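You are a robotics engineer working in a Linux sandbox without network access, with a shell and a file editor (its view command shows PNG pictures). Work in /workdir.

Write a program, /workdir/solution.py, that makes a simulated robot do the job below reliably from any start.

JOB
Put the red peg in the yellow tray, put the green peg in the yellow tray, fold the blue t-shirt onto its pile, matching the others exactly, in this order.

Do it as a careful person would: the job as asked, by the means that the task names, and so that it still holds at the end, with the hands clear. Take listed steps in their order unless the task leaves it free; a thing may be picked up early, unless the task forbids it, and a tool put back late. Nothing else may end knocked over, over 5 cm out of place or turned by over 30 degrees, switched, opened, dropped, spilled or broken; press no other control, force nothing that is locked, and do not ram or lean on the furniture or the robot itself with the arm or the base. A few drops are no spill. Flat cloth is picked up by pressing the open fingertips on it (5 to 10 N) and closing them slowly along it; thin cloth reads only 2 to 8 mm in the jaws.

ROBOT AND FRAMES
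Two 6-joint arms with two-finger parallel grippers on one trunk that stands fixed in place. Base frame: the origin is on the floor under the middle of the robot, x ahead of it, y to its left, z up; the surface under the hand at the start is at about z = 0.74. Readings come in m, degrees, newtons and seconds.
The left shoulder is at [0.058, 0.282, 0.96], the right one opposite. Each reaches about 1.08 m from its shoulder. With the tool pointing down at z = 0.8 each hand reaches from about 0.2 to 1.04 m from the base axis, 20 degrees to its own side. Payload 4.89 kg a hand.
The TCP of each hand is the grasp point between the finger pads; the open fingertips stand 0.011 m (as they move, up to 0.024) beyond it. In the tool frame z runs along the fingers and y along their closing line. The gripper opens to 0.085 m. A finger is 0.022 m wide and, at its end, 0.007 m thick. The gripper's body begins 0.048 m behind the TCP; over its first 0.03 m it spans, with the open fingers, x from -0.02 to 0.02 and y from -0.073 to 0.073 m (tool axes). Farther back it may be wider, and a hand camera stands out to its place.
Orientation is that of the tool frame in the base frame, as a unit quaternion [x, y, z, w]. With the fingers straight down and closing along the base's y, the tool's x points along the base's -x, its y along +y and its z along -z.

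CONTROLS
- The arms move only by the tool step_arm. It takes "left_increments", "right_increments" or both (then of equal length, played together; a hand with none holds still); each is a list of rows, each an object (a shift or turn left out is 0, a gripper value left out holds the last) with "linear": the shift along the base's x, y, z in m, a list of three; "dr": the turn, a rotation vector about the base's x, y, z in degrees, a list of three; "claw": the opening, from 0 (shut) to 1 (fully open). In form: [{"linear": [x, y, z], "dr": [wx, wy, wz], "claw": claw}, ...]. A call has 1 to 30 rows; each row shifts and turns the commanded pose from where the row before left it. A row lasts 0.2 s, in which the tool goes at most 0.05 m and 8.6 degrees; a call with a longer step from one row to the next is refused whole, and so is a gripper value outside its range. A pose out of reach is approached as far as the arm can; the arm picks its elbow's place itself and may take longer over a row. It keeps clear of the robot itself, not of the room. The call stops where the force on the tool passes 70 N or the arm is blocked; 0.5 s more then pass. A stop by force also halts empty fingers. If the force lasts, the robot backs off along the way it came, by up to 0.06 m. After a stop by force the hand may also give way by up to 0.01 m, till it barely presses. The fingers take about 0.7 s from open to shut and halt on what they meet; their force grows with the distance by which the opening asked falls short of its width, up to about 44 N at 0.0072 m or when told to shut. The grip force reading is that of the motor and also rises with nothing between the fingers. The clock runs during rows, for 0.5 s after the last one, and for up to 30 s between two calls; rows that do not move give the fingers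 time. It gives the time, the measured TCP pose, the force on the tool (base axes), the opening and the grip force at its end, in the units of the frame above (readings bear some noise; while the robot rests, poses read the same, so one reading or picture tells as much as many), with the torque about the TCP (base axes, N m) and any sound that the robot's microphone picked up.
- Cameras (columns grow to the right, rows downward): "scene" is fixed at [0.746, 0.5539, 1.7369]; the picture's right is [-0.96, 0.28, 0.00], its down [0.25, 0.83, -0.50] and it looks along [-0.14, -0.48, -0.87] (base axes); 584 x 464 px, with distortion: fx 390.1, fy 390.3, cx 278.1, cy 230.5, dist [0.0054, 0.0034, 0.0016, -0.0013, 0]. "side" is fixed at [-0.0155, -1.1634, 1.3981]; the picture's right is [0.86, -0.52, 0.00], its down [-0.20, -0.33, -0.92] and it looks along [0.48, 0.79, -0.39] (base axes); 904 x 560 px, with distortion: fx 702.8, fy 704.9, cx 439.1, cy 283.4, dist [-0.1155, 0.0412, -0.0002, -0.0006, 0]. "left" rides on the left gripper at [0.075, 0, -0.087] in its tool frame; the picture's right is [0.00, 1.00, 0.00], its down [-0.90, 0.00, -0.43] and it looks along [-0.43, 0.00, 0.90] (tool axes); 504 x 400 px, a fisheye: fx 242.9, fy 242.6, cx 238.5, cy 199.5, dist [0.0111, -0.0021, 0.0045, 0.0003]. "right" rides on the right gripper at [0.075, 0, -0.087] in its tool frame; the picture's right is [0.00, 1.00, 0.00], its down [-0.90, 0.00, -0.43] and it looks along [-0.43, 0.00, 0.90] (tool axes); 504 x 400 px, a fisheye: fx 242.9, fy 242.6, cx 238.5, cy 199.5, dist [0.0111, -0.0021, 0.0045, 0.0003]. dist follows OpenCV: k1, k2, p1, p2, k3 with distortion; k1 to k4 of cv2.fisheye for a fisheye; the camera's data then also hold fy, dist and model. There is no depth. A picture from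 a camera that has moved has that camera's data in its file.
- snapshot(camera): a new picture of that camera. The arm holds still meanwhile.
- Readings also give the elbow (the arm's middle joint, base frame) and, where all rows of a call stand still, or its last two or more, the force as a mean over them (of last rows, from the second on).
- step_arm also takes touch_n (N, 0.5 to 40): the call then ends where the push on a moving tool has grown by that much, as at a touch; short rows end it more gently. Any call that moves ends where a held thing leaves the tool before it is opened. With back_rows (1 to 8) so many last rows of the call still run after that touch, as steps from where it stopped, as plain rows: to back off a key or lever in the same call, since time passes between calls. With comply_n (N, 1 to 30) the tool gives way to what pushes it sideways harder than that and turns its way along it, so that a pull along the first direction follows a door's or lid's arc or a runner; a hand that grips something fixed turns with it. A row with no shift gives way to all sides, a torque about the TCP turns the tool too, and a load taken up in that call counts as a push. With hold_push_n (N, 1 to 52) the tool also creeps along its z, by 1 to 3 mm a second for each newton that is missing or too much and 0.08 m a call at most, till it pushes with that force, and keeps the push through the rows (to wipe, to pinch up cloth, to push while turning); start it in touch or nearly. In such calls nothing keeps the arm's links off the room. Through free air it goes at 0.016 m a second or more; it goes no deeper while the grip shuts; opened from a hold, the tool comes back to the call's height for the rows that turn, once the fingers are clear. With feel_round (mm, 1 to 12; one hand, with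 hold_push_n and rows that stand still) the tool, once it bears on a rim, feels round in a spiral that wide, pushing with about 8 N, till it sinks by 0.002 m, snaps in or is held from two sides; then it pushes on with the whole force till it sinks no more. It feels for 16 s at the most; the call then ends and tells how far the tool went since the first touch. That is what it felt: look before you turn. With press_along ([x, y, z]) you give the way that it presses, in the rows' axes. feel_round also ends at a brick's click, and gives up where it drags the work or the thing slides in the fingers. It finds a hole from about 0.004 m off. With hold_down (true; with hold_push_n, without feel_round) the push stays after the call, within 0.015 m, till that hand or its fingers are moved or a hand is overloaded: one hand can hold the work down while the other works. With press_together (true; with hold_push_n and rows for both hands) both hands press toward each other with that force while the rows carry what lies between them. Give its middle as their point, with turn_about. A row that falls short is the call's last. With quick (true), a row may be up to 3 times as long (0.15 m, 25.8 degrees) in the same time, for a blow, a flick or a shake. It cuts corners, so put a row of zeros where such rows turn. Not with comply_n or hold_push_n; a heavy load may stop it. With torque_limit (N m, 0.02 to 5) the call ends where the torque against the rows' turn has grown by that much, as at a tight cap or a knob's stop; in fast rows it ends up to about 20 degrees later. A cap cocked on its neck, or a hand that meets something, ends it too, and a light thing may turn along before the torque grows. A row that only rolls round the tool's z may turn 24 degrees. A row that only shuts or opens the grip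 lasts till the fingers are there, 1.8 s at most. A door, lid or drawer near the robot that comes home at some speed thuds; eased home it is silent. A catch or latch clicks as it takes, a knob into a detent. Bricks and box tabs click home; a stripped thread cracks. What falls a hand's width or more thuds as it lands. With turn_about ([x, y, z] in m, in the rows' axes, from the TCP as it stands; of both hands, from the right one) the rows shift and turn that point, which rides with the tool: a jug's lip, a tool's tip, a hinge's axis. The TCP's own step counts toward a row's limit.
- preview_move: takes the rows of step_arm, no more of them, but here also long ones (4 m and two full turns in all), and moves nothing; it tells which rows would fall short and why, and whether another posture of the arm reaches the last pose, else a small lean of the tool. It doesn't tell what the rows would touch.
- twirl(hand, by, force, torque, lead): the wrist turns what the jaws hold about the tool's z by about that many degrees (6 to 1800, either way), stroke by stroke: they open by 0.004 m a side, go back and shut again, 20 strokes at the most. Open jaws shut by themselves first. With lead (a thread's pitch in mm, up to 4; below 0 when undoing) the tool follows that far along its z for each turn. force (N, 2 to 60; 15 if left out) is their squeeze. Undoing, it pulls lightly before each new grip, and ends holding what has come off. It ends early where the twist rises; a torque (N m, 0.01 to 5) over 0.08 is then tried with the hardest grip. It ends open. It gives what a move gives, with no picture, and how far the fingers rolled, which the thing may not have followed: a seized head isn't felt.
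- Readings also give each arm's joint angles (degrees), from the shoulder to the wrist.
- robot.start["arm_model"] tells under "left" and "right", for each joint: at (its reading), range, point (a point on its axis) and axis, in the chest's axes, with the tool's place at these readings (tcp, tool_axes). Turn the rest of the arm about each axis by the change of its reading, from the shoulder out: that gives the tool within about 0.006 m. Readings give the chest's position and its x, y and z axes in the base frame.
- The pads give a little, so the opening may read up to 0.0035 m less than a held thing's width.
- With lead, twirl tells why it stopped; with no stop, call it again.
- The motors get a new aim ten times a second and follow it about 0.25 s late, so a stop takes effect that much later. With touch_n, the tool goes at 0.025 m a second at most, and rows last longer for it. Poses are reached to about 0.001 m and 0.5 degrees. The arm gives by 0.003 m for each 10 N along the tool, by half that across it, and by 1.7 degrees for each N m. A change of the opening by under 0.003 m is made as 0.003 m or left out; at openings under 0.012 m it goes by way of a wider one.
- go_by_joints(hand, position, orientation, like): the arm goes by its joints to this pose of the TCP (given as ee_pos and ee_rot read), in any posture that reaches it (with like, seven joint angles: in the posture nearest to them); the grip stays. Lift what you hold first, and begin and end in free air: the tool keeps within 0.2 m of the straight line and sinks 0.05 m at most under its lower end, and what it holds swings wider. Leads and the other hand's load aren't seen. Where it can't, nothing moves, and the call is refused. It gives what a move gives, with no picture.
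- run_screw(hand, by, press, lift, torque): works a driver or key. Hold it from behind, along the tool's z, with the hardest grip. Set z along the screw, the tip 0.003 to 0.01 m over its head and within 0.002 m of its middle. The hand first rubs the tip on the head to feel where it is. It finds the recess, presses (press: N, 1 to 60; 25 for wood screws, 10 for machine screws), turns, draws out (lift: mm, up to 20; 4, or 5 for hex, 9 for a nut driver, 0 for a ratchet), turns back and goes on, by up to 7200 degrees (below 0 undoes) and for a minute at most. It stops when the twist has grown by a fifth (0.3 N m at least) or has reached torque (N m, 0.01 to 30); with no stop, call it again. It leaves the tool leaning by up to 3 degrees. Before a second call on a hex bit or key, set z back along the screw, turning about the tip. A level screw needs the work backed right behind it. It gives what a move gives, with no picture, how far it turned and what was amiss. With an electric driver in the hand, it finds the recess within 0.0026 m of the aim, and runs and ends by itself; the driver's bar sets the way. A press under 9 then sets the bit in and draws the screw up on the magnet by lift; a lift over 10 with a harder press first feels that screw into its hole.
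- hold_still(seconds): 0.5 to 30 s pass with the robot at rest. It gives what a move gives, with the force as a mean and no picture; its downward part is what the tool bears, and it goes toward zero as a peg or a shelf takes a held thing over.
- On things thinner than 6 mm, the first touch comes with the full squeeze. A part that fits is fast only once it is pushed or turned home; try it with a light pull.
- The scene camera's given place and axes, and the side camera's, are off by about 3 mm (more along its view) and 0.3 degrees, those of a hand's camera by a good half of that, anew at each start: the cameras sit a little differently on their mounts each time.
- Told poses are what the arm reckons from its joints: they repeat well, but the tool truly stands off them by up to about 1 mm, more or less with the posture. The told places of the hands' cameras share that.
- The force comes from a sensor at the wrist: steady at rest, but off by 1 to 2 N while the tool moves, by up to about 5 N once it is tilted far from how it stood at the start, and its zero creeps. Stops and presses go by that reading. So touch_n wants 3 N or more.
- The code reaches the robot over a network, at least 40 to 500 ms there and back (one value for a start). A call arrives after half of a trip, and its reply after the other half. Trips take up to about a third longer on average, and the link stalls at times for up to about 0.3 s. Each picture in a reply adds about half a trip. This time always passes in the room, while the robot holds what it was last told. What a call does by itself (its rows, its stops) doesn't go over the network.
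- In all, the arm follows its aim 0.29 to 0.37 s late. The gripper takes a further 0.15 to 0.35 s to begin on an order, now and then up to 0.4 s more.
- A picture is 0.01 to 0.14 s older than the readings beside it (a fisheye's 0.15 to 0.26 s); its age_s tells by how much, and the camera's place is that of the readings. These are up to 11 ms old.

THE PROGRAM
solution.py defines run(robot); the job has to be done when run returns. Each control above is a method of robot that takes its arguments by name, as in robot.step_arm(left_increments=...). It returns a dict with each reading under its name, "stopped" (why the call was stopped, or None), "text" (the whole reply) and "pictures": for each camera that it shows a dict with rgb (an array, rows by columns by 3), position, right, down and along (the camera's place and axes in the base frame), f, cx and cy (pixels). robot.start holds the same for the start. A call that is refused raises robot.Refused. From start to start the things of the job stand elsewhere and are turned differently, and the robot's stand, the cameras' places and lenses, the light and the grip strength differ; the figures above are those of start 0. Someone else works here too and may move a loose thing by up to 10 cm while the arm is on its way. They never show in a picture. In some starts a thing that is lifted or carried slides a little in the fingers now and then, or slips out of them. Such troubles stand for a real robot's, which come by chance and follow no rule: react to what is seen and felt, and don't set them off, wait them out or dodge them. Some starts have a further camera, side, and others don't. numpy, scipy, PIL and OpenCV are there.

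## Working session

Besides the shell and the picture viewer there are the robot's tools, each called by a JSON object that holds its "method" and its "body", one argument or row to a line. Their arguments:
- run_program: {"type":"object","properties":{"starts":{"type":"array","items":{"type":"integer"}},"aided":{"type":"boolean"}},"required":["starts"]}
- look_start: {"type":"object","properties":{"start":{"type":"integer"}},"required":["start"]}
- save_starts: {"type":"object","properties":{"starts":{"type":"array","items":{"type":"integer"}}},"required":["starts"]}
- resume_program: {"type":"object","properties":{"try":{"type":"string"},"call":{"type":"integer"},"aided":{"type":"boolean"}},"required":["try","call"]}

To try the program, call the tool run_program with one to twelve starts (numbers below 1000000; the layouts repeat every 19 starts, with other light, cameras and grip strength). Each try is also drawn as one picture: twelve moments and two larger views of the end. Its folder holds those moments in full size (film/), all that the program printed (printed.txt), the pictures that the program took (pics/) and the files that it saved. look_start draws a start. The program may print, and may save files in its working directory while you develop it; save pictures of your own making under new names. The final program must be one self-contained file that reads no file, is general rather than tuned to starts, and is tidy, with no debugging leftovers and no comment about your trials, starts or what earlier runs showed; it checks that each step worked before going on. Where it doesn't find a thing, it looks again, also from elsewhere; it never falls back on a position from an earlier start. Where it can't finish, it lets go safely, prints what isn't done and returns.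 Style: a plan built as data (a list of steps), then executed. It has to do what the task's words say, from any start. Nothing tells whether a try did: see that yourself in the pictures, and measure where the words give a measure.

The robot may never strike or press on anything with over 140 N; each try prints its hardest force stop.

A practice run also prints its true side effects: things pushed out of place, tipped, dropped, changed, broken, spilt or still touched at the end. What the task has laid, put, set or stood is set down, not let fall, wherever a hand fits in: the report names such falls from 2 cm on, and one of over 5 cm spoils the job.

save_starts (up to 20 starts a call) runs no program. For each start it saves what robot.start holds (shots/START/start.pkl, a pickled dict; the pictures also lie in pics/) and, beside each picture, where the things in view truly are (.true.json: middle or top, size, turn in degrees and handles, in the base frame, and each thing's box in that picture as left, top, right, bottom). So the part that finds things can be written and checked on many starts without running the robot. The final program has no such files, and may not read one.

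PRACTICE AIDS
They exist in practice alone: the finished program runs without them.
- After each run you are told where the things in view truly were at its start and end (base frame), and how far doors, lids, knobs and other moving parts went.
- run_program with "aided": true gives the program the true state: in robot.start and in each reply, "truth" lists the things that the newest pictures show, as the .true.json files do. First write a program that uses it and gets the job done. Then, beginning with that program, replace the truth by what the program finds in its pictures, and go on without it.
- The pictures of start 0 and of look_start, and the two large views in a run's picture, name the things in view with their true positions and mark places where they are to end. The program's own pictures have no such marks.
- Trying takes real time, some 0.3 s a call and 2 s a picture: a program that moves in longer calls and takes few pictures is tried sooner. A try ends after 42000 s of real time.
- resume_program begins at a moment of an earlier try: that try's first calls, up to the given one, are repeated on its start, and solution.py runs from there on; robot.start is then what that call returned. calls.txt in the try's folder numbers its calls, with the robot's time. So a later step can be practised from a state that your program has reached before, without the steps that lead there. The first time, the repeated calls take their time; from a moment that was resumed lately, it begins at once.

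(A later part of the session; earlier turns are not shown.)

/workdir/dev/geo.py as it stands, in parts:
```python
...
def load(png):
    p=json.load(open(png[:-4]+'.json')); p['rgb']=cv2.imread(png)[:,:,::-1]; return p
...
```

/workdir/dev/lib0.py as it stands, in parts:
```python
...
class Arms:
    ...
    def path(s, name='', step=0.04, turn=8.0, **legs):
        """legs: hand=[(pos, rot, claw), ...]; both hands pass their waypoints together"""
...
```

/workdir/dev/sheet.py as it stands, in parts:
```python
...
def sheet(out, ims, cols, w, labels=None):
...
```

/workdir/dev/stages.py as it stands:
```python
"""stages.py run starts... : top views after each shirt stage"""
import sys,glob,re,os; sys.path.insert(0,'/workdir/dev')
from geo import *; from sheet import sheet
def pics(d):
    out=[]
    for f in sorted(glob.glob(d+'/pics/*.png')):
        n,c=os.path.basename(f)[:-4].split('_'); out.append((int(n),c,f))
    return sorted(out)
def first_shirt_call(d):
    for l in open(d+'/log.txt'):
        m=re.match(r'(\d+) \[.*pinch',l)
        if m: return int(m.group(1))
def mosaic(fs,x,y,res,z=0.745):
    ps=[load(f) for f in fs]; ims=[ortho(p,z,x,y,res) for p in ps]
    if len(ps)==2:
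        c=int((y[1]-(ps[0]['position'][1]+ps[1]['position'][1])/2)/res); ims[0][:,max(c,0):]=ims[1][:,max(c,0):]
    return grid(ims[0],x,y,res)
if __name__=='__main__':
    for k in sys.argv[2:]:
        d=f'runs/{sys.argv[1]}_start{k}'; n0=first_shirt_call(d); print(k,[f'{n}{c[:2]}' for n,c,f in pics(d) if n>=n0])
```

View /tmp/a.png

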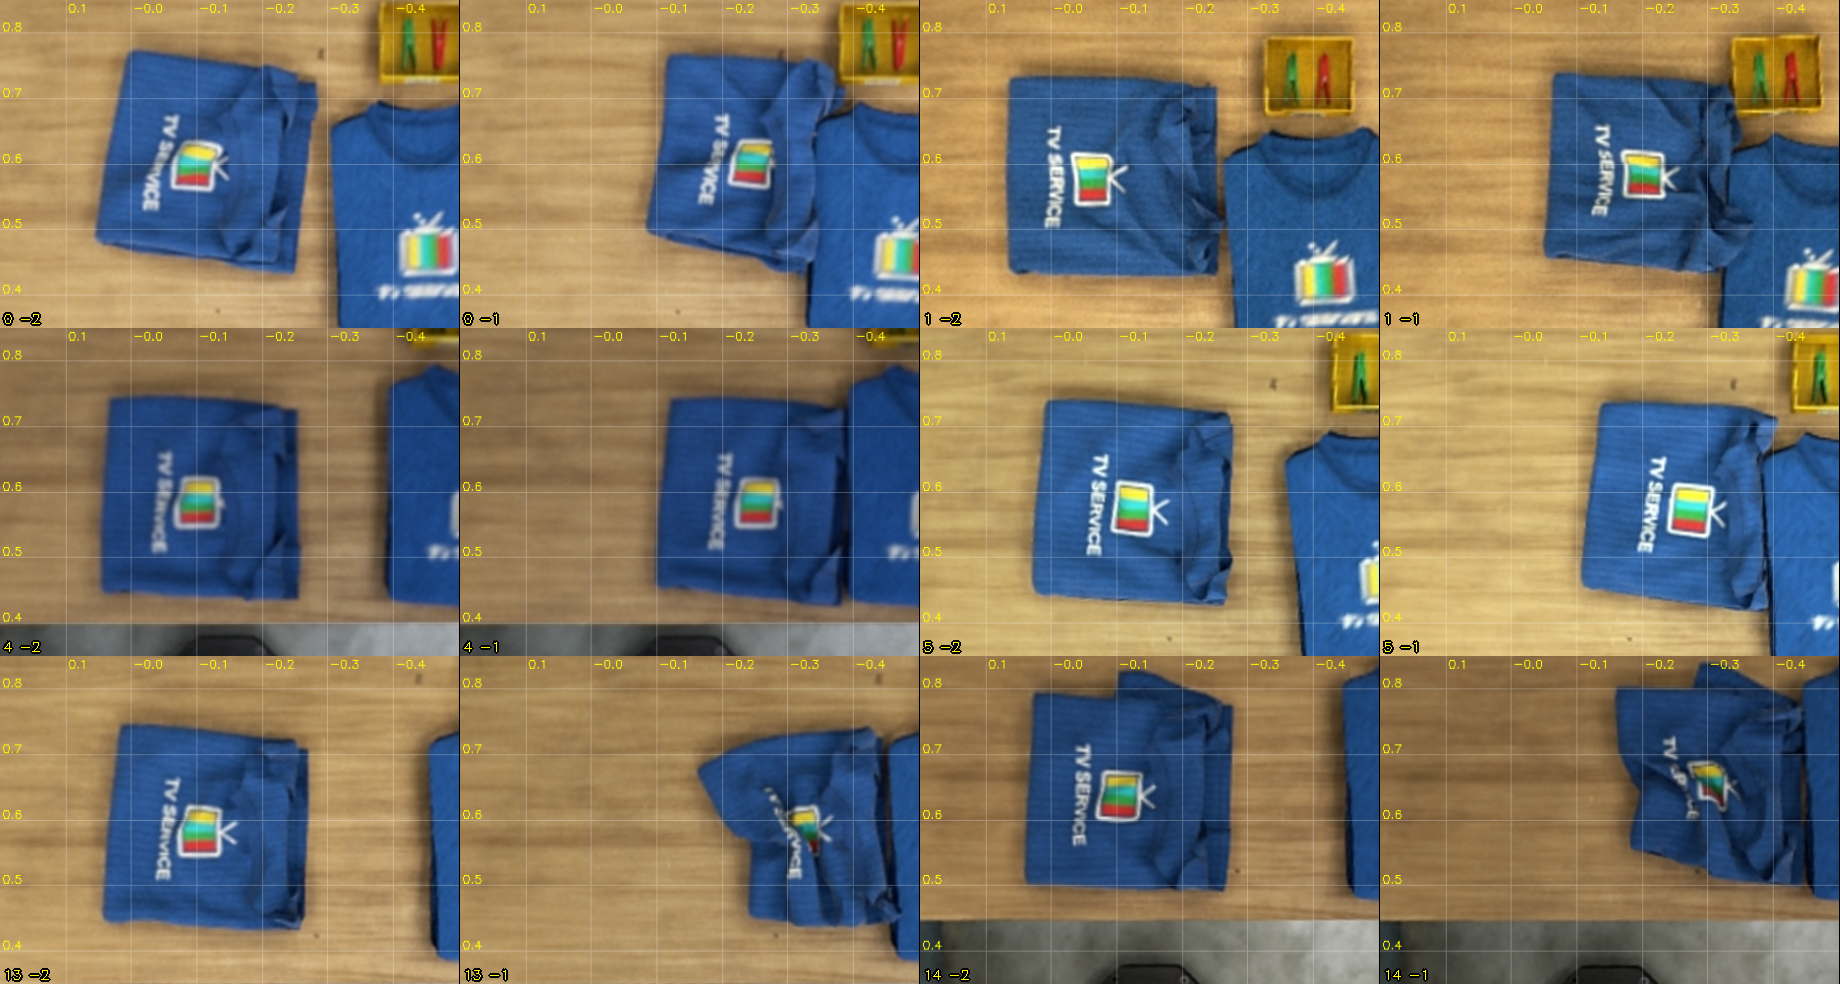

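```bash
cd /workdir && cat > dev/v1.py <<'EOF'
import sys; sys.path.insert(0,'dev')
from stages import *
ims=[];lab=[]
for s in (0,1,4,5,13,14):
    d=f'runs/011_start{s}'; P=pics(d)
    L=[f for n,c,f in P if c=='left']; R=[f for n,c,f in P if c=='right']
    ims.append(mosaic([L[-4],R[-4]],(0.35,0.85),(-0.35,0.5),0.0015)); lab.append(f'{s} '+L[-4][-12:])
sheet('/tmp/a.png',ims,3,566,lab)
EOF
rm -f /tmp/a.png; python dev/v1.py; sed -n 95,112p runs/011_start0/calls.txt | cut -c1-150; python - <<'EOF'
import json,glob
for s in range(19):
    for f in glob.glob(f'/workdir/shots/{s}/pics/*scene.true.json')[:1]:
        T=json.load(open(f))
        T=T if isinstance(T,list) else T.get('things',T)
        for t in T:
            if 'pile' in t['name'] or 'folded' in t['name']: print(s,{k:v for k,v in t.items() if k!='box'})
EOF
```

```text
95 176.4 s step_arm
96 183.1 s step_arm
97 186.5 s step_arm
98 186.6 s snapshot
99 188.5 s step_arm
100 191.6 s step_arm
101 191.7 s snapshot
102 191.9 s snapshot
103 192.1 s snapshot
104 196.8 s step_arm
105 200.2 s step_arm
106 200.3 s snapshot
107 200.5 s snapshot
108 205.8 s step_arm
109 205.9 s snapshot
110 208.2 s step_arm
111 212.1 s step_arm
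112 212.2 s snapshot
0 {'name': 'folded blue t-shirt', 'centre': [0.514, -0.444, 0.769], 'size': [0.286, 0.372, 0.02], 'yaw': -88.0, 'tilt': 0, 'foot_top_z': [0.76, 0.779]}
0 {'name': 'folded blue t-shirt', 'centre': [0.532, -0.449, 0.749], 'size': [0.286, 0.372, 0.02], 'yaw': -91.0, 'tilt': 0, 'foot_top_z': [0.736, 0.762]}
1 {'name': 'folded blue t-shirt', 'centre': [0.471, -0.409, 0.769], 'size': [0.286, 0.372, 0.02], 'yaw': -87.0, 'tilt': 0, 'foot_top_z': [0.76, 0.779]}
1 {'name': 'folded blue t-shirt', 'centre': [0.488, -0.413, 0.749], 'size': [0.286, 0.372, 0.02], 'yaw': -89.0, 'tilt': 0, 'foot_top_z': [0.736, 0.762]}
2 {'name': 'folded blue t-shirt', 'centre': [0.56, -0.574, 0.769], 'size': [0.286, 0.372, 0.02], 'yaw': -86.0, 'tilt': 0, 'foot_top_z': [0.76, 0.779]}
2 {'name': 'folded blue t-shirt', 'centre': [0.576, -0.578, 0.749], 'size': [0.286, 0.372, 0.02], 'yaw': -89.0, 'tilt': 0, 'foot_top_z': [0.736, 0.762]}
3 {'name': 'folded blue t-shirt', 'centre': [0.522, -0.486, 0.769], 'size': [0.286, 0.372, 0.02], 'yaw': -89.0, 'tilt': 0, 'foot_top_z': [0.76, 0.779]}
3 {'name': 'folded blue t-shirt', 'centre': [0.54, -0.493, 0.749], 'size': [0.286, 0.372, 0.02], 'yaw': -91.0, 'tilt': 0, 'foot_top_z': [0.736, 0.762]}
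4 {'name': 'folded blue t-shirt', 'centre': [0.611, -0.525, 0.769], 'size': [0.286, 0.372, 0.02], 'yaw': -91.0, 'tilt': 0, 'foot_top_z': [0.76, 0.779]}
4 {'name': 'folded blue t-shirt', 'centre': [0.628, -0.534, 0.749], 'size': [0.286, 0.372, 0.02], 'yaw': -94.0, 'tilt': 0, 'foot_top_z': [0.736, 0.762]}
5 {'name': 'folded blue t-shirt', 'centre': [0.517, -0.503, 0.769], 'size': [0.286, 0.372, 0.02], 'yaw': -85.0, 'tilt': 0, 'foot_top_z': [0.76, 0.779]}
5 {'name': 'folded blue t-shirt', 'centre': [0.534, -0.504, 0.749], 'size': [0.286, 0.372, 0.02], 'yaw': -87.0, 'tilt': 0, 'foot_top_z': [0.736, 0.762]}
6 {'name': 'folded blue t-shirt', 'centre': [0.612, -0.467, 0.769], 'size': [0.286, 0.372, 0.02], 'yaw': -92.0, 'tilt': 0, 'foot_top_z': [0.76, 0.779]}
6 {'name': 'folded blue t-shirt', 'centre': [0.628, -0.479, 0.749], 'size': [0.286, 0.372, 0.02], 'yaw': -95.0, 'tilt': 0, 'foot_top_z': [0.736, 0.762]}
7 {'name': 'folded blue t-shirt', 'centre': [0.569, -0.564, 0.769], 'size': [0.286, 0.372, 0.02], 'yaw': -89.0, 'tilt': 0, 'foot_top_z': [0.76, 0.779]}
7 {'name': 'folded blue t-shirt', 'centre': [0.587, -0.571, 0.749], 'size': [0.286, 0.372, 0.02], 'yaw': -92.0, 'tilt': 0, 'foot_top_z': [0.736, 0.762]}
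8 {'name': 'folded blue t-shirt', 'centre': [0.564, -0.543, 0.769], 'size': [0.286, 0.372, 0.02], 'yaw': -86.0, 'tilt': 0, 'foot_top_z': [0.76, 0.779]}
8 {'name': 'folded blue t-shirt', 'centre': [0.581, -0.546, 0.749], 'size': [0.286, 0.372, 0.02], 'yaw': -89.0, 'tilt': 0, 'foot_top_z': [0.736, 0.762]}
9 {'name': 'folded blue t-shirt', 'centre': [0.56, -0.519, 0.769], 'size': [0.286, 0.372, 0.02], 'yaw': -87.0, 'tilt': 0, 'foot_top_z': [0.76, 0.779]}
9 {'name': 'folded blue t-shirt', 'centre': [0.577, -0.522, 0.749], 'size': [0.286, 0.372, 0.02], 'yaw': -89.0, 'tilt': 0, 'foot_top_z': [0.736, 0.762]}
10 {'name': 'folded blue t-shirt', 'centre': [0.57, -0.424, 0.769], 'size': [0.286, 0.372, 0.02], 'yaw': -88.0, 'tilt': 0, 'foot_top_z': [0.76, 0.779]}
10 {'name': 'folded blue t-shirt', 'centre': [0.588, -0.43, 0.749], 'size': [0.286, 0.372, 0.02], 'yaw': -91.0, 'tilt': 0, 'foot_top_z': [0.736, 0.762]}
11 {'name': 'folded blue t-shirt', 'centre': [0.513, -0.527, 0.769], 'size': [0.286, 0.372, 0.02], 'yaw': -89.0, 'tilt': 0, 'foot_top_z': [0.76, 0.779]}
11 {'name': 'folded blue t-shirt', 'centre': [0.531, -0.534, 0.749], 'size': [0.286, 0.372, 0.02], 'yaw': -92.0, 'tilt': 0, 'foot_top_z': [0.736, 0.762]}
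12 {'name': 'folded blue t-shirt', 'centre': [0.508, -0.448, 0.769], 'size': [0.286, 0.372, 0.02], 'yaw': -90.0, 'tilt': 0, 'foot_top_z': [0.76, 0.779]}
12 {'name': 'folded blue t-shirt', 'centre': [0.525, -0.456, 0.749], 'size': [0.286, 0.372, 0.02], 'yaw': -93.0, 'tilt': 0, 'foot_top_z': [0.736, 0.762]}
13 {'name': 'folded blue t-shirt', 'centre': [0.572, -0.586, 0.769], 'size': [0.286, 0.372, 0.02], 'yaw': -89.0, 'tilt': 0, 'foot_top_z': [0.76, 0.779]}
13 {'name': 'folded blue t-shirt', 'centre': [0.59, -0.593, 0.749], 'size': [0.286, 0.372, 0.02], 'yaw': -91.0, 'tilt': 0, 'foot_top_z': [0.736, 0.762]}
14 {'name': 'folded blue t-shirt', 'centre': [0.664, -0.576, 0.769], 'size': [0.286, 0.372, 0.02], 'yaw': -88.0, 'tilt': 0, 'foot_top_z': [0.76, 0.779]}
14 {'name': 'folded blue t-shirt', 'centre': [0.682, -0.582, 0.749], 'size': [0.286, 0.372, 0.02], 'yaw': -91.0, 'tilt': 0, 'foot_top_z': [0.736, 0.762]}
16 {'name': 'folded blue t-shirt', 'centre': [0.616, -0.575, 0.769], 'size': [0.286, 0.372, 0.02], 'yaw': -87.0, 'tilt': 0, 'foot_top_z': [0.76, 0.779]}
16 {'name': 'folded blue t-shirt', 'centre': [0.632, -0.578, 0.749], 'size': [0.286, 0.372, 0.02], 'yaw': -89.0, 'tilt': 0, 'foot_top_z': [0.736, 0.762]}
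17 {'name': 'folded blue t-shirt', 'centre': [0.52, -0.443, 0.769], 'size': [0.286, 0.372, 0.02], 'yaw': -88.0, 'tilt': 0, 'foot_top_z': [0.76, 0.779]}
17 {'name': 'folded blue t-shirt', 'centre': [0.537, -0.448, 0.749], 'size': [0.286, 0.372, 0.02], 'yaw': -90.0, 'tilt': 0, 'foot_top_z': [0.736, 0.762]}
```

View /tmp/a.png

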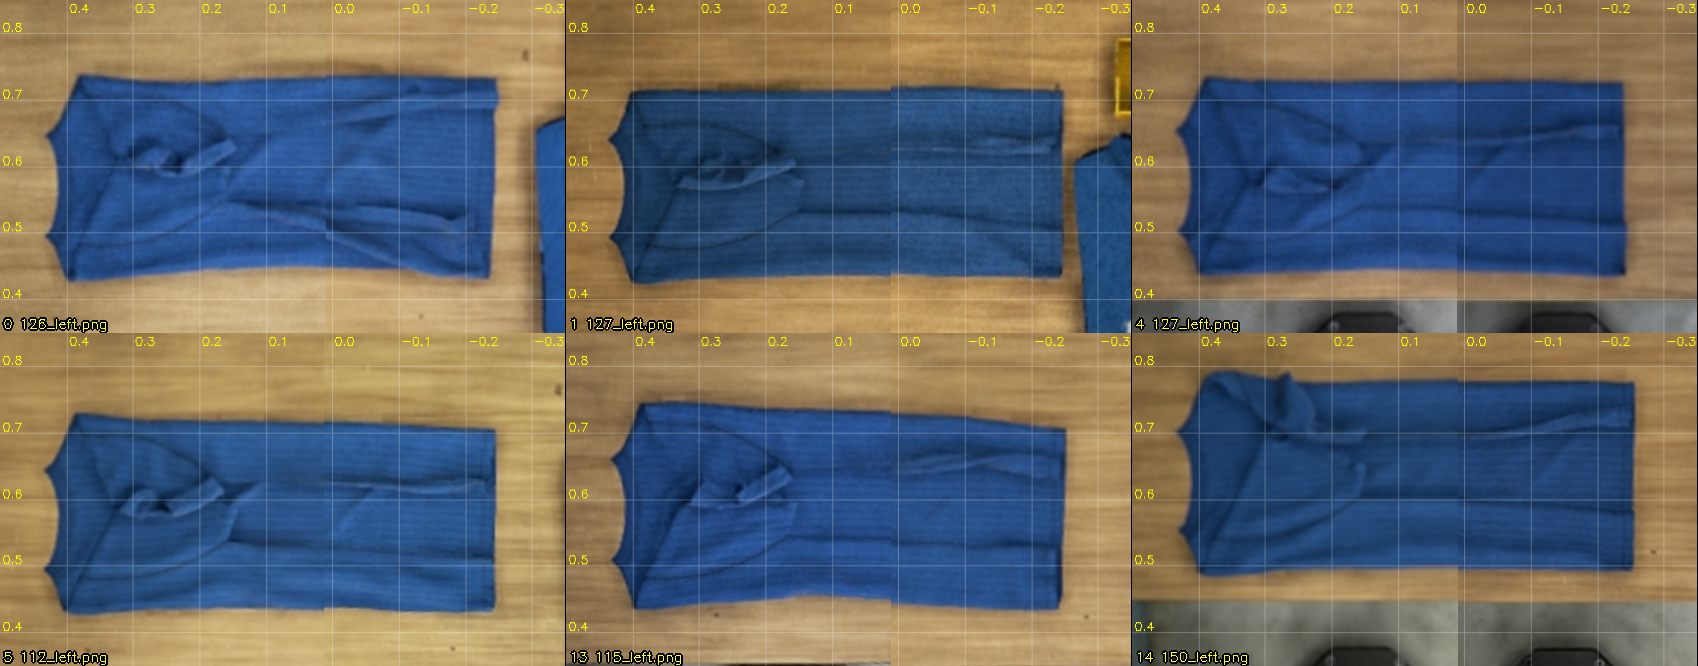

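```bash
cd /workdir && for s in 0 1 4 5 13 14; do echo == $s; grep -E "one side|fold_second_side\]" runs/011_start$s/log.txt | grep -v overview | tail -4| cut -c1-200; done; cat dev/dry.py; cat runs/011_start14/printed.txt | head -20
```

```text
== 0
95 [pinch<fold_second_side] t=176.4 rows=13 wall=7 stop=None | l [0.888, 0.252, 0.803] Fz 0.5 w 0.04 ff 0.1 | r [0.775, -0.224, 0.803] Fz 0.6 w 0.04 ff 0.0
96 [pinch<fold_second_side] t=183.1 rows=4 wall=240 stop=None | l [0.889, 0.252, 0.768] Fz 10.1 w 0.004 ff 9.0 | r [0.775, -0.223, 0.766] Fz 9.0 w 0.0032 ff 43.8
97 [carry<fold_over<fold_second_side] t=186.5 rows=13 wall=114 stop=None | l [0.588, 0.251, 0.783] Fz 1.0 w 0.0036 ff 9.2 | r [0.702, -0.223, 0.782] Fz 0.5 w 0.0032 ff 43.2
99 [release<fold_over<fold_second_side] t=188.5 rows=3 wall=55 stop=None | l [0.579, 0.252, 0.85] Fz 0.2 w 0.0348 ff 0.0 | r [0.692, -0.224, 0.85] Fz -0.5 w 0.0352 ff 0.0
== 1
95 [pinch<fold_second_side] t=189.4 rows=13 wall=7 stop=None | l [0.863, 0.255, 0.802] Fz 0.1 w 0.04 ff 0.1 | r [0.788, -0.219, 0.802] Fz -0.6 w 0.0404 ff 0.0
96 [pinch<fold_second_side] t=192.1 rows=4 wall=70 stop=None | l [0.864, 0.256, 0.767] Fz 8.2 w 0.004 ff 44.3 | r [0.789, -0.218, 0.766] Fz 8.8 w 0.0036 ff 45.4
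97 [carry<fold_over<fold_second_side] t=195.6 rows=13 wall=138 stop=None | l [0.579, 0.255, 0.781] Fz -0.8 w 0.004 ff 44.5 | r [0.655, -0.218, 0.781] Fz -1.1 w 0.0036 ff 44.2
99 [release<fold_over<fold_second_side] t=198.0 rows=3 wall=71 stop=None | l [0.57, 0.256, 0.849] Fz -1.1 w 0.0352 ff 0.0 | r [0.646, -0.218, 0.849] Fz -0.8 w 0.0356 ff 0.0
== 4
95 [pinch<fold_second_side] t=186.0 rows=13 wall=8 stop=None | l [0.899, 0.258, 0.803] Fz 0.3 w 0.04 ff 0.0 | r [0.796, -0.214, 0.804] Fz 0.7 w 0.0396 ff 0.0
96 [pinch<fold_second_side] t=192.8 rows=4 wall=220 stop=None | l [0.899, 0.258, 0.766] Fz 7.3 w 0.0036 ff 7.0 | r [0.797, -0.214, 0.766] Fz 6.3 w 0.0036 ff 37.3
97 [carry<fold_over<fold_second_side] t=196.7 rows=14 wall=128 stop=None | l [0.568, 0.261, 0.782] Fz 0.9 w 0.0036 ff 7.2 | r [0.66, -0.213, 0.782] Fz 0.5 w 0.0036 ff 37.6
99 [release<fold_over<fold_second_side] t=199.6 rows=3 wall=62 stop=None | l [0.559, 0.261, 0.851] Fz 1.3 w 0.0348 ff 0.0 | r [0.652, -0.213, 0.851] Fz 0.5 w 0.0348 ff 0.0
== 5
83 [pinch<fold_second_side] t=156.7 rows=13 wall=8 stop=None | l [0.888, 0.26, 0.803] Fz -0.2 w 0.0403 ff 0.1 | r [0.787, -0.221, 0.802] Fz 0.1 w 0.0408 ff 0.0
84 [pinch<fold_second_side] t=160.2 rows=4 wall=97 stop=None | l [0.888, 0.259, 0.766] Fz 6.3 w 0.0032 ff 22.1 | r [0.788, -0.22, 0.766] Fz 7.8 w 0.0035 ff 22.0
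85 [carry<fold_over<fold_second_side] t=163.6 rows=13 wall=135 stop=None | l [0.57, 0.269, 0.782] Fz 1.2 w 0.0029 ff 22.3 | r [0.642, -0.216, 0.781] Fz 0.3 w 0.0035 ff 22.1
87 [release<fold_over<fold_second_side] t=165.9 rows=3 wall=54 stop=None | l [0.56, 0.269, 0.85] Fz 0.7 w 0.0347 ff 0.1 | r [0.633, -0.216, 0.85] Fz -0.3 w 0.0347 ff 0.1
== 13
84 [pinch<fold_second_side] t=184.3 rows=13 wall=10 stop=None | l [0.899, 0.245, 0.803] Fz -0.1 w 0.0405 ff 0.1 | r [0.781, -0.226, 0.803] Fz 0.5 w 0.0405 ff 0.1
85 [pinch<fold_second_side] t=191.4 rows=4 wall=204 stop=None | l [0.9, 0.245, 0.767] Fz 6.7 w 0.004 ff 7.3 | r [0.782, -0.226, 0.767] Fz 8.2 w 0.0045 ff 6.6
86 [carry<fold_over<fold_second_side] t=195.1 rows=13 wall=117 stop=None | l [0.592, 0.263, 0.782] Fz 1.0 w 0.0035 ff 6.9 | r [0.655, -0.219, 0.782] Fz 0.5 w 0.004 ff 6.8
88 [release<fold_over<fold_second_side] t=198.0 rows=3 wall=74 stop=None | l [0.583, 0.264, 0.85] Fz 0.6 w 0.0348 ff 0.2 | r [0.646, -0.218, 0.85] Fz -0.2 w 0.0352 ff 0.1
== 14
116 [pinch<fold_second_side] t=203.1 rows=13 wall=10 stop=None | l [0.883, 0.216, 0.801] Fz -0.6 w 0.0405 ff 0.1 | r [0.835, -0.23, 0.803] Fz 0.1 w 0.0395 ff 0.0
117 [pinch<fold_second_side] t=209.6 rows=4 wall=215 stop=None | l [0.884, 0.216, 0.767] Fz 8.5 w 0.0073 ff 10.1 | r [0.836, -0.23, 0.767] Fz 5.9 w 0.0035 ff 20.3
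118 [carry<fold_over<fold_second_side] t=211.9 rows=8 wall=97 stop=None | l [0.687, 0.216, 0.781] Fz -0.7 w 0.0067 ff 9.0 | r [0.734, -0.23, 0.783] Fz 0.6 w 0.0035 ff 20.4
120 [release<fold_over<fold_second_side] t=213.9 rows=3 wall=62 stop=None | l [0.678, 0.217, 0.85] Fz -0.8 w 0.0348 ff 0.1 | r [0.725, -0.231, 0.851] Fz -0.2 w 0.0348 ff 0.1
"""dry run: a fake robot that only integrates the rows and checks reach"""
import sys, pickle, json, numpy as np, importlib.util, os
from scipy.spatial.transform import Rotation as Rot
src=open('/workdir/solution.py').read(); os.chdir('/workdir/tmp'); G={'DRY':True}; exec(src,G); K={'np':np}; exec(open('/workdir/dev/kin.py').read(),K); G.update(joints=K['joints'],clearance=K['clearance']); sys.path.insert(0,'/workdir/dev'); from geo import load; import glob
class Fake:
    class Refused(Exception): pass
    def __init__(s,k):
        s.start=pickle.load(open(f'/workdir/shots/{k}/start.pkl','rb')); tr={}
        for c in ('scene','side','left','right'):
            for t in json.load(open(f'/workdir/shots/{k}/pics/000_{c}.true.json'))['things']: tr[(t['name'],t.get('centre',[0])[-1])]=t
        s.start['truth']=list(tr.values()); s.s=dict(s.start); s.n=0; s.k=k; s.YL=[t for t in s.start['truth'] if t['name']=='peg tray'][0]['top'][1]+1.19
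    def step_arm(s,**kw):
        r=dict(s.s); k=3 if kw.get('quick') else 1; H=('left','right')
        p={h:np.array(r[h+'_ee_pos']) for h in H}; q={h:Rot.from_quat(r[h+'_ee_rot']) for h in H}
        n=max(len(kw.get(h+'_increments',[])) for h in H); J={h:[] for h in H}; U={h:0 for h in H}; C=[]
        for i in range(n):
            for h in H:
                row=kw[h+'_increments'][i] if h+'_increments' in kw else {}
                l=np.array(row.get('linear',[0,0,0])); d=np.array(row.get('dr',[0,0,0]))
                assert np.linalg.norm(l)<=0.05*k+1e-9 and np.linalg.norm(d)<=8.6*k+1e-9,(l,d)
                p[h]=p[h]+l; q[h]=Rot.from_rotvec(np.radians(d))*q[h]; j,u=G['joints'](h,p[h],q[h]); U[h]=max(U[h],u); J[h].append(j)
            C.append(G['clearance']((p['left'],q['left']),(p['right'],q['right'])))
        msg=''
        for h in H:
            r[h+'_ee_pos']=p[h].tolist(); r[h+'_ee_rot']=q[h].as_quat().tolist()
            j=np.array(J[h]); lo=np.array([-170,-95,2,-66,15,-172]); hi=np.array([170,112,162,273,165,172])
            if U[h]>0.996 or (j<lo).any() or (j>hi).any(): msg+=f' {h} use {U[h]:.2f} {j.min(0).round()} {j.max(0).round()}'
        c=min(C,key=lambda c:c[0]); y=max(c[2] for c in C)
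        if c[0]<0.04: msg+=f' clear {c[0]:.3f} {int(c[1][0]),int(c[1][1])}'
        if y>s.YL-0.02: msg+=f' wall {y-s.YL:.3f}'
        r['t']+=0.2*n+0.7; s.n+=1
        if msg: print('  call',s.n,G['DEV'].get('stage'),sys._getframe(2).f_code.co_name,sys._getframe(3).f_lineno,msg)
        s.s=r; return r
    def snapshot(s,camera):
        s.s['t']+=0.15; s.n+=1; f=sorted(glob.glob(f'/workdir/runs/003_start{s.k}/pics/00[23]_{camera}.png'))
        return dict(s.s,pictures={camera:load(f[0])}) if f else dict(s.s,pictures=s.start['pictures'])
    def hold_still(s,seconds): s.s['t']+=seconds; s.n+=1; return s.s
import cv2
def thing(job,name): return [t for t in job.arms.robot.start['truth'] if t['name']==name]
def DRY_SURVEY(job):
    T=thing(job,'peg tray')[0]['top']; job.table=G['Table'](T[0]-.48,T[0]+.27,T[1]+1.19,T[1]-.41); G['overview'](job)
    job.pile=G['Box']((T[0]-.265,([t['centre'][1] for t in thing(job,'folded blue t-shirt')]+[T[1]])[0]),2,(.35,.275))
def DRY_TOP(job,poly=None):
    top=G['Top']([],.74); st=G['DEV']['stage']; X0=job.table.near; Fr=G['Frame']; U=G['UPPER_OUTLINE']
    def shirt(fr,left,right,hem=.654):
        half=np.vstack([U,[(-.24,.225),(-.654,.235)]]); P=np.vstack([half*[1,-1],half[::-1]]); 
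        Q=[]
        for a,b in zip(P,np.roll(P,-1,0)): Q+=list(np.linspace(a,b,20))
        Q=np.array(Q); Q[:,1]=Q[:,1].clip(-right,left); Q[:,0]=Q[:,0].clip(-hem,1); return fr.origin+Q@fr.axes
    Y=G['NECK_Y']; x3=max(X0+.04,.43)-.015+.14
    if poly is None:
        if st=='spread_shirt':
            sh=thing(job,'blue t-shirt')[0]; N=np.array(sh['neck'][:2]); poly=shirt(Fr(N,G['heading_of'](np.array(sh['own_corners'][3][:2])-N)-109.7),1,.19,.33)
        elif st=='fold_first_side': poly=shirt(Fr((max(X0,.37)+.2,Y),90),.215,1)
        elif st=='fold_second_side': poly=shirt(Fr((x3,Y),90),.14,1)
        elif st=='fold_in_half': poly=shirt(Fr((x3,Y),90),.14,.14)
        elif 0: pass
        else: poly=shirt(Fr((x3,Y-.70+G['V']['land']),-90),.14,.14,.315)
    m=np.zeros(top.seen.shape,np.uint8); cv2.fillPoly(m,[np.round((np.array(poly)-top.low)/top.cell).astype('i4')[:,::-1]],1); top.cloth=m>0; return top
G.update(DRY_SURVEY=DRY_SURVEY,DRY_TOP=DRY_TOP)
for k in sys.argv[1:]:
    f=Fake(int(k)); print('start',k); G['run'](f); print('  t',round(f.s['t'],1))
Traceback (most recent call last):
  File "solution.py", line 975, in run
    log('STAGE', stage.__name__); DEV['stage'] = stage.__name__; stage(job)
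                                                                 ~~~~~^^^^^
  File "solution.py", line 878, in lay_on_pile
    shirt, _, _ = look_at_bundle(job)
                  ~~~~~~~~~~~~~~^^^^^
  File "solution.py", line 860, in look_at_bundle
    log("   bundle", job.strip.local(neck.origin).round(3), round(neck.heading, 1), round(fit, 2), "widths", [np.round(shirt.ends(Frame(job.strip.point(u), job.strip.heading + 90)), 3).tolist() for u in (0.025, 0.15, 0.26)], "lengths", [np.round(shirt.ends(job.strip, s), 3).tolist() for s in (0.12, 0.071, 0, -0.071, -0.12)], "print", [job.strip.local(shirt.top.xy[p].mean(axis=0)).round(3) for p in shirt.top.prints() if shirt.mask[p].all()])  # dev
                                                                                                                       ~~~~~~~~~~^^^^^^^^^^^^^^^^^^^^^^^^^^^^^^^^^^^^^^^^^^^^^^^^^^^
  File "solution.py", line 400, in ends
    raise Unfinished("the shirt does not lie as expected")
<run_path>.Unfinished: the shirt does not lie as expected
```

```bash
cd /workdir && cat dev/p2_see.py dev/p3_pegs.py
```

```text
# ---------------------------------------------------------------- seeing

def fisheye_pixels(picture, points):
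    """Where points show in a hand camera, and which of them the open gripper leaves in view."""
    offset = points - np.asarray(picture["position"], np.float32)
    right, down, along = (offset @ np.asarray(picture[axis], np.float32) for axis in ("right", "down", "along"))
    off_axis = np.hypot(right, down)
    angle = np.arctan2(off_axis, along)
    scale = angle * (1 + angle ** 2 * np.polyval(picture["dist"][::-1], angle ** 2)) / np.maximum(off_axis, 1e-6)
    right, down = right * scale, down * scale
    column, row = right * picture["f"] + picture["cx"], down * picture["fy"] + picture["cy"]
    clear = (down < 0.12) | ((np.abs(right) < 0.3) & (down < 0.5))
    inside = (angle < 1.0) & (row > 1) & (column > 1) & (column < picture["rgb"].shape[1] - 2)
    return column.astype(np.float32), row.astype(np.float32), clear & inside


class Top:
    """Hand camera pictures drawn onto the level plane z, each spot from the nearest camera."""

    def __init__(self, pictures, z, low=(0.15, -1.0), high=(1.3, 1.0), cell=0.0025):
        self.low, self.cell = np.array(low, float), cell
        x, y = np.meshgrid(*(np.arange(a, b, cell, dtype=np.float32) for a, b in zip(low, high)), indexing="ij")
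        self.xy = np.dstack([x, y])
        spots = np.dstack([x, y, np.full_like(x, z)])
        rgb = np.zeros(spots.shape, np.uint8)
        nearest = np.full(x.shape, np.inf)
        for picture in pictures:
            column, row, clear = fisheye_pixels(picture, spots)
            distance = np.hypot(x - picture["position"][0], y - picture["position"][1])
            better = clear & (distance < nearest)
            rgb[better] = cv2.remap(np.ascontiguousarray(picture["rgb"]), column, row, cv2.INTER_LINEAR)[better]
            nearest[better] = distance[better]
        self.rgb, self.seen = rgb, np.isfinite(nearest)
        red, green, blue = cv2.split(cv2.GaussianBlur(rgb.astype(np.float32), (0, 0), 0.7) + 4)
        lit = self.seen & (red + green + blue > 60)
        self.colour = {
            "blue": lit & (blue > 1.6 * red) & (blue > 1.2 * green),
            "red": lit & (green < 0.6 * red) & (blue < 0.7 * red),
            "green": lit & (green > 1.15 * red) & (green > 1.25 * blue),
            "yellow": lit & (blue < 0.33 * green) & (green > 0.65 * red) & (green < 1.1 * red),
            "wood": lit & (red > 1.3 * blue) & (green > 0.65 * red) & (green < 1.02 * red),
        }
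        self.cloth = filled(self.colour["blue"])

    @classmethod
    def around(cls, pictures, z, point, radius, cell=0.001):
        return cls(pictures, z, np.asarray(point[:2]) - radius, np.asarray(point[:2]) + radius, cell)

    def patches(self, mask, least_area):
        """The connected parts of a mask that are large enough, largest first."""
        _, labels, stats, _ = cv2.connectedComponentsWithStats(mask.astype(np.uint8))
        areas = stats[1:, cv2.CC_STAT_AREA] * self.cell ** 2
        return [labels == index + 1 for index in np.argsort(-areas) if areas[index] >= least_area]

    def grown(self, mask, margin):
        return self.distance_to(mask) <= margin

    def distance_to(self, mask):
        return cv2.distanceTransform((~mask).astype(np.uint8), cv2.DIST_L2, 5) * self.cell

    def outline(self, mask):
        contours, _ = cv2.findContours(mask.astype(np.uint8), cv2.RETR_EXTERNAL, cv2.CHAIN_APPROX_NONE)
        return self.low + self.cell * max(contours, key=len)[:, 0, ::-1]

    def sample(self, image, points):
        index = np.clip(np.round((np.asarray(points) - self.low) / self.cell).astype(int), 0, np.array(image.shape[:2]) - 1)
        return image[index[..., 0], index[..., 1]]

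    def prints(self):
        """The printed patches on cloth: holes in the blue that are mostly white."""
        white = self.rgb.min(axis=2) > 1.8 * np.median(self.rgb[self.colour["blue"]][:, 0]) + 20
        holes = self.grown(self.cloth & ~self.colour["blue"], 0.012) & self.cloth
        return [part for part in self.patches(holes, 0.004) if white[part].mean() > 0.08]


def filled(mask):
    contours, _ = cv2.findContours(mask.astype(np.uint8), cv2.RETR_EXTERNAL, cv2.CHAIN_APPROX_SIMPLE)
    return cv2.drawContours(np.zeros(mask.shape, np.uint8), contours, -1, 1, cv2.FILLED) > 0


class Box(Frame):
    """A rectangle: a frame at its middle and its size along the frame's axes."""

    def __init__(self, origin, heading, size):
        super().__init__(origin, heading)
        self.size = np.array(size, float)

    @classmethod
    def around(cls, points, heading):
        frame = Frame(points[0], heading)
        local = frame.local(points)
        low, high = local.min(axis=0), local.max(axis=0)
        return cls(frame.point(*(low + high) / 2), heading, high - low)

    @classmethod
    def tightest(cls, points):
        """The smallest rectangle around the points, its first axis along its longer side."""
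        _, (first, second), angle = cv2.minAreaRect(np.float32(points) * 1000)
        return cls.around(points, wrap(angle if first >= second else angle + 90, 180))

    def holds(self, points, margin=0.0):
        return (np.abs(self.local(points)) <= self.size / 2 + margin).all(axis=-1)

    def __repr__(self): return f"Box({self.origin.round(4).tolist()}, {self.heading:.1f}, {self.size.round(4).tolist()})"  # dev


Table = namedtuple("Table", "near far left right")


def find_table(top):
    parts = top.patches(top.colour["wood"] | top.colour["yellow"] | top.cloth, 0.3)
    if not parts:
        return None
    x, y = top.xy[parts[0]].T
    return Table(*np.percentile(x, [0.2, 99.9]), *np.percentile(y, [99.9, 0.1]))


def find_tray(top):
    for part in top.patches(top.colour["yellow"] & ~top.cloth, 0.004):
        if top.seen[top.grown(part, 0.004)].all():
            return Box.tightest(top.xy[part])
    return None


def find_peg(top, colour, table):
    mask = top.colour[colour] & (top.xy[..., 1] < table.left) & (top.xy[..., 1] > table.right)
    for printed in top.prints() if top.cloth.any() else ():
        mask &= ~printed
    for part in top.patches(top.grown(mask, 0.003), 0.0004):
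        points = top.xy[part & mask]
        peg = Box.around(points, wrap(heading_of(np.linalg.eigh(np.cov(points.T))[1][:, 1]), 180))
        if 0.025 < peg.size[0] < 0.11 and peg.size[1] < 0.045:
            return peg
    return None


def find_pile(top):
    """The folded shirts: a printed blue rectangle. Its first axis points to the collar."""
    for part in top.patches(top.cloth, 0.05):
        pile = Box.tightest(top.xy[part])
        marks = [top.xy[printed].mean(axis=0) for printed in top.prints() if part[printed].all()]
        if marks and part.sum() * top.cell ** 2 > 0.88 * pile.size.prod():
            toward_print = pile.local(marks[0])[0] > 0
            return Box(pile.origin, wrap(pile.heading + 180 * toward_print), pile.size)
    return None


# ---------------------------------------------------------------- the workplace

class Job:
    """The arms and what is known of the workplace."""

    def __init__(self, robot):
        self.arms = Arms(robot)
        self.table = self.pile = self.tray = None
        self.pictures = []


def hover(hand, point, z, yaw, opening=None):
    pos = at(point, z)
    return Aim(pos, leaned(hand, pos, yaw), opening)


def overview(job, shift=(0.0, 0.0)):
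    """Raise both open hands over the table and take a picture with each."""
    job.arms.move({hand: [hover(hand, np.add(spot, shift), 1.33, 0.0, 1.0)]
                   for hand, spot in zip(HANDS, ((0.57, 0.25), (0.57, -0.33)))})
    job.pictures = [job.arms.picture(hand) for hand in HANDS]
    return Top(job.pictures, TABLE + 0.005)


def search(job, what, finder):
    """What the finder makes of an overview, taken from further places if it finds nothing."""
    for shift in ((0.0, 0.0), (0.08, -0.12), (-0.08, 0.08)):
        found = finder(overview(job, shift))
        if found is not None:
            return found
    raise Unfinished("cannot see " + what)


def survey(job):
    def workplace(top):
        found = (find_table(top), find_tray(Top(job.pictures, TABLE + TRAY_RIM / 2)),
                 find_pile(Top(job.pictures, PILE_TOP - 0.012)))
        return found if all(found) else None

    job.table, job.tray, job.pile = search(job, "the table with the tray and the pile", workplace)
    log("survey", np.round(job.table, 3), job.tray, job.pile)  # dev


# ---------------------------------------------------------------- the pegs

PEG_MIDDLE = 0.009
TRAY_FLOOR, TRAY_RIM = 0.004, 0.03
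PILE_TOP = TABLE + 0.039
PEG_OPENING = 0.046
OVER_TABLE, OVER_RIM, OVER_CLOTH = 0.028, 0.043, 0.075  # heights at which a peg is carried


def peg_grip(point, floor, yaw, lean):
    """The tool pose that holds a peg lying on the floor at point, along the heading yaw."""
    rot = tool(yaw, lean, yaw)
    tilt = np.radians(abs(lean))
    z = floor + 0.003 + TIPS * np.cos(tilt) + 0.011 * np.sin(tilt)
    return at(point - 0.015 * rot.apply([0, 0, 1])[:2], z), rot


def peg_lean(hand, point, yaw, leans=(0, 10, -10, 20, -20)):
    """The least lean along the peg with which the hand can take it and lift it, or None."""
    for lean in leans:
        pos, rot = peg_grip(point, TABLE, yaw, lean)
        if reaches(hand, pos + [0, 0, 0.03], rot):
            return lean
    return None


def aim_at_peg(job, hand, colour, peg):
    """Bring the open hand over the peg until a close look finds it where it was expected."""
    for _ in range(4):
        job.arms.go(hand, hover(hand, peg.origin, TABLE + 0.17, peg.heading, 1.0))
        top = Top.around([job.arms.picture(hand)], TABLE + PEG_MIDDLE, peg.origin, 0.17)
        seen = find_peg(top, colour, job.table)
        log("   peg", colour, peg, "->", seen)  # dev
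        if seen is None:
            break
        if length(seen.origin - peg.origin) < 0.02 and abs(wrap(seen.heading - peg.heading, 180)) < 20:
            return Box(seen.origin, peg.heading + wrap(seen.heading - peg.heading, 180), seen.size), top
        peg = seen
    return None, None


def free_grip(top, peg, colour):
    """How far from the peg's middle to grip it so that the fingers meet nothing else."""
    others = top.colour["blue"] | top.colour["green" if colour == "red" else "red"]
    along, across = np.abs(peg.local(top.xy[others])[:, 1]) < PEG_OPENING / 2 + 0.009, peg.local(top.xy[others])[:, 0]
    offsets = sorted(np.linspace(-0.036, 0.036, 13), key=abs)
    return min(offsets, key=lambda offset: max(20, np.sum(along & (np.abs(across - offset) < 0.012))))


def take_peg(job, hand, colour, peg):
    """Grip the peg. Gives the heading and lean of the grip, or None if the peg is not held."""
    arms = job.arms
    peg, top = aim_at_peg(job, hand, colour, peg)
    lean = peg and peg_lean(hand, peg.origin, peg.heading)
    if lean is None:
        return None
    offset = free_grip(top, peg, colour)
    pos, rot = peg_grip(peg.point(offset), TABLE, peg.heading, lean)
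    arms.go(hand, Aim(pos + [0, 0, 0.045], rot, claw(PEG_OPENING)))
    arms.go(hand, Aim(pos), touch_n=5)
    arms.go(hand, Aim(claw=0.0))
    held = holds_peg(job, hand)
    if held and abs(offset) < 0.015:
        return peg.heading, lean
    if held:
        arms.go(hand, Aim(arms.pos[hand] + np.append(np.sign(offset) * 0.07 * way(peg.heading), 0.001)), step=0.02)
    let_go(job, hand, PEG_OPENING)
    return None


def let_go(job, hand, opening):
    arms = job.arms
    arms.go(hand, Aim(claw=claw(opening)))
    back = arms.pos[hand] - 0.06 * arms.rot[hand].apply([0, 0, 1])
    arms.go(hand, Aim(back), hover(hand, back, TABLE + 0.19, 0.0, 1.0))


def holds_peg(job, hand):
    return 0.008 < job.arms.width(hand) < 0.03 and "left the tool" not in (job.arms.reading["stopped"] or "")


def carry_peg(job, hand, point, yaw, lean, height):
    """Carry the held peg this high over the table to point. True if it is still held."""
    arms = job.arms
    pos, rot = peg_grip(point, TABLE + height, yaw, lean)
    arms.go(hand, Aim(at(arms.pos[hand], pos[2])), Aim(pos, rot), step=0.03)
    return holds_peg(job, hand)


def put_peg_down(job, hand, point, floor, yaw, lean, height):
    """Carry the peg to point and set it on the floor there, unless it slips out on the way."""
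    if holds_peg(job, hand) and carry_peg(job, hand, point, yaw, lean, height):
        pos, rot = peg_grip(point, floor, yaw, lean)
        job.arms.go(hand, Aim(pos - [0, 0, 0.002], rot), touch_n=4)
    let_go(job, hand, job.arms.width(hand) + 0.012)


def crosses(top, clearance, start, end):
    """Whether the straight way from start to end comes close to cloth."""
    line = np.linspace(start[:2], end[:2], 30)
    return top.sample(clearance, line).min() < 0.04


def hand_over_spot(job, top, colour, peg, lean):
    """A bare spot that both hands reach, with the heading in which the peg is to lie there."""
    to_cloth = top.distance_to(top.cloth)
    taken = top.cloth | top.colour["yellow"] | top.colour["green" if colour == "red" else "red"]
    room = top.distance_to(taken)
    spots = []
    for x in np.arange(job.table.near + 0.06, job.table.far - 0.12, 0.025):
        for y in np.arange(-0.2, job.table.left - 0.22, 0.025):
            spot = np.array([x, y])
            if top.sample(room, spot) < 0.07:
                continue
            yaw = heading_of(at(spot, 0) - arm_base("right"))
            next_lean = peg_lean("right", spot, yaw)
            if next_lean is not None and peg_lean("left", spot, yaw, [lean]) is not None:
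                detours = crosses(top, to_cloth, peg, spot) + 2 * crosses(top, to_cloth, spot, job.tray.origin)
                spots.append((detours + 0.01 * abs(next_lean) + length(spot - job.tray.origin), x, y, yaw))
    if not spots:
        raise Unfinished("there is no bare spot to pass the peg on")
    _, x, y, yaw = min(spots)
    return np.array([x, y]), yaw


def pass_peg_on(job, top, colour, lean):
    """The left hand lays its peg where the right hand reaches it."""
    start = job.arms.pos["left"]
    spot, yaw = hand_over_spot(job, top, colour, start, lean)
    log("   spot", spot, yaw)  # dev
    height = OVER_CLOTH if crosses(top, top.distance_to(top.cloth), start, spot) else OVER_TABLE
    put_peg_down(job, "left", spot, TABLE, yaw, lean, height)


def tray_in_place(job, lean):
    """Hold the peg just past the tray and look whether the tray still stands where it was seen."""
    pos = peg_grip(job.tray.origin + [0.065, 0.0], TABLE + OVER_RIM, 0.0, lean)[0]
    job.arms.go("right", Aim(pos, leaned("right", pos, 0.0, lean)), step=0.03)
    top = Top.around([job.arms.picture("right")], TABLE + TRAY_RIM - 0.005, job.tray.origin, 0.25, 0.002)
    parts = top.patches(top.colour["yellow"] & ~top.cloth, 0.003)
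    log("   tray", job.tray, "->", [(Box.tightest(top.xy[p]), job.tray.holds(top.xy[p], 0.012).mean()) for p in parts])  # dev
    return bool(parts) and job.tray.holds(top.xy[parts[0]], 0.012).mean() > 0.9


def lay_peg_in_tray(job, top, colour, yaw, lean):
    """The right hand lays its peg in the free half of the tray, or back again if the tray has gone."""
    place, floor = job.arms.pos["right"][:2], TABLE
    beside = job.tray.origin + [0.02, 0.14]
    height = OVER_CLOTH if crosses(top, top.distance_to(top.cloth), place, beside) else OVER_RIM
    if carry_peg(job, "right", beside, 0.0, lean, height) and tray_in_place(job, lean):
        other = find_peg(top, "green" if colour == "red" else "red", job.table)
        halves = [job.tray.point(side * 0.024) for side in (-1, 1)]
        place = max(halves, key=lambda half: length(half - other.origin) if other else 0)
        floor, height, yaw = TABLE + TRAY_FLOOR, OVER_RIM, wrap(job.tray.heading + 90, 180)
    put_peg_down(job, "right", place, floor, yaw, lean, height)


def put_peg_in_tray(job, colour):
    def peg_and_tray(top):
        found = top, find_peg(top, colour, job.table), find_tray(Top(job.pictures, TABLE + TRAY_RIM / 2))
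        return found if all(found) else None

    for _ in range(9):
        top, peg, job.tray = search(job, f"the {colour} peg and the tray", peg_and_tray)
        if job.tray.holds([peg.point(end * 0.025) for end in (-1, 1)]).all():
            return
        hand = "left" if peg_lean("right", peg.origin, peg.heading) is None else "right"
        grip = take_peg(job, hand, colour, peg)
        if grip and hand == "left":
            pass_peg_on(job, top, colour, grip[1])
        elif grip:
            lay_peg_in_tray(job, top, colour, *grip)
    raise Unfinished(f"the {colour} peg would not go into the tray")
```

```bash
cd /workdir && cat > dev/v1.py <<'EOF'
import sys; sys.path.insert(0,'dev')
from stages import *
ims=[];lab=[]
for i in (-6,-5):
  for s in (0,4,13,14):
    d=f'runs/011_start{s}'; P=pics(d)
    L=[f for n,c,f in P if c=='left']; R=[f for n,c,f in P if c=='right']
    j=i-1 if i==-6 else i
    ims.append(mosaic([L[i],R[i]],(0.3,1.1),(-0.35,0.55),0.002)); lab.append(f'{s} '+L[i][-12:])
sheet('/tmp/a.png',ims,4,450,lab)
EOF
rm -f /tmp/a.png; python dev/v1.py; grep -E "survey \[|hang_and_lay|flat \[|one side" runs/011_start14/log.txt | cut -c1-200; cat dev/kin.py
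```

```text
survey [ 0.45   1.205  0.597 -1.   ] Box([0.9275, -0.5938], -90.0, [0.1325, 0.12]) Box([0.6578, -0.581], 1.1, [0.352, 0.2783])
98 [carry<hang_and_lay<spread_shirt] t=165.0 rows=21 wall=210 stop=None | l [0.983, 0.335, 1.324] Fz -2.4 w 0.0027 ff 20.6 | r [0.981, -0.21, 1.323] Fz 0.5 w 0.004 ff 20.2
100 [carry<hang_and_lay<spread_shirt] t=170.2 rows=22 wall=135 stop=None | l [0.449, 0.333, 0.772] Fz 1.5 w 0.0027 ff 20.7 | r [0.449, -0.206, 0.772] Fz 0.4 w 0.004 ff 20.8
101 [release<hang_and_lay<spread_shirt] t=172.4 rows=3 wall=55 stop=None | l [0.449, 0.333, 0.84] Fz -0.2 w 0.0348 ff 0.1 | r [0.45, -0.206, 0.841] Fz -0.5 w 0.0348 ff 0.1
   flat [0.649 0.397] 91.4 0.92 side 85.3 [-0.672 -0.195] 0.301
108 [carry<hang_and_lay<fold_first_side] t=189.5 rows=15 wall=104 stop=None | l [0.984, 0.37, 1.28] Fz -2.4 w 0.004 ff 6.2 | r [0.983, -0.229, 1.28] Fz 0.3 w 0.0035 ff 20.8
110 [carry<hang_and_lay<fold_first_side] t=194.2 rows=19 wall=134 stop=None | l [0.486, 0.369, 0.774] Fz 0.7 w 0.004 ff 6.4 | r [0.485, -0.226, 0.775] Fz 1.6 w 0.0035 ff 20.7
111 [release<hang_and_lay<fold_first_side] t=196.3 rows=3 wall=40 stop=None | l [0.479, 0.37, 0.842] Fz -0.6 w 0.0352 ff 0.1 | r [0.479, -0.226, 0.844] Fz -0.3 w 0.0352 ff 0.0
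   one side [0.62  0.409] 91.1 0.93 fold 90.0 [ 0.002 -0.125] sleeve [-0.189 -0.109] corner [-0.636 -0.062] 0.254
def chain(hand, pos, rot):
    m = 1.0 if hand == 'left' else -1.0
    R = rot.as_matrix(); z = R[:, 2]; base = np.array([0.06, 0.42 * m, 0.96]); pos = np.asarray(pos, float)
    w = pos - 0.242 * z - base
    r = np.hypot(w[0], w[1])
    head = np.arctan2(w[1], w[0]) + m * np.arcsin(min(0.134 / r, 1))
    out = np.array([np.cos(head), np.sin(head), 0]); lat = np.array([-out[1], out[0], 0])
    a = np.cross(z, lat); a /= np.linalg.norm(a)
    v = w - 0.1 * a; d = np.hypot(v @ out, v[2]); use = d / 0.817
    el = np.arccos(np.clip((d * d - 0.425 ** 2 - 0.392 ** 2) / (2 * 0.425 * 0.392), -1, 1))
    sh = np.arctan2(v @ out, v[2]) - np.arctan2(0.392 * np.sin(el), 0.425 + 0.392 * np.cos(el))
    w1 = sh + el - np.arctan2(-a[2], a @ out)
    w2 = np.arccos(-m * z @ lat)
    w3 = -m * np.arctan2(R[:, 1] @ a, -R[:, 0] @ a)
    inn = -m * lat; E = base + 0.425 * (np.sin(sh) * out + np.cos(sh) * np.array([0, 0, 1.0])); V = base + v; W = base + w
    caps = [(base, base + 0.16 * inn, 0.062), (base + 0.138 * inn, E + 0.138 * inn, 0.052), (E + 0.15 * inn, E + 0.01 * inn, 0.06),
            (E + 0.007 * inn, V - 0.127 * inn, 0.042), (V - 0.15 * inn, V, 0.042), (V - 0.025 * a, W, 0.042), (W - 0.025 * z, pos - 0.09 * z, 0.045),
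            (pos - 0.09 * z, pos, 0.025), (pos - 0.1 * z, pos - 0.095 * z + 0.085 * R[:, 0], 0.025)]
    return np.degrees([-m * head, sh, el, w1, w2, w3]), use, caps
def joints(hand, pos, rot):
    return chain(hand, pos, rot)[:2]
def beads(caps):
    t = np.linspace(0, 1, 12)[:, None]
    return np.vstack([a + t * (b - a) for a, b, r in caps]), np.repeat([c[2] for c in caps], 12)
def clearance(L, R):
    p, r = beads(chain('left', *L)[2]); q, s = beads(chain('right', *R)[2])
    d = np.linalg.norm(p[:, None] - q[None], axis=2) - r[:, None] - s[None]
    i, j = np.unravel_index(d.argmin(), d.shape)
    return d.min(), (i // 12, j // 12), (p[:, 1] + r).max()
```

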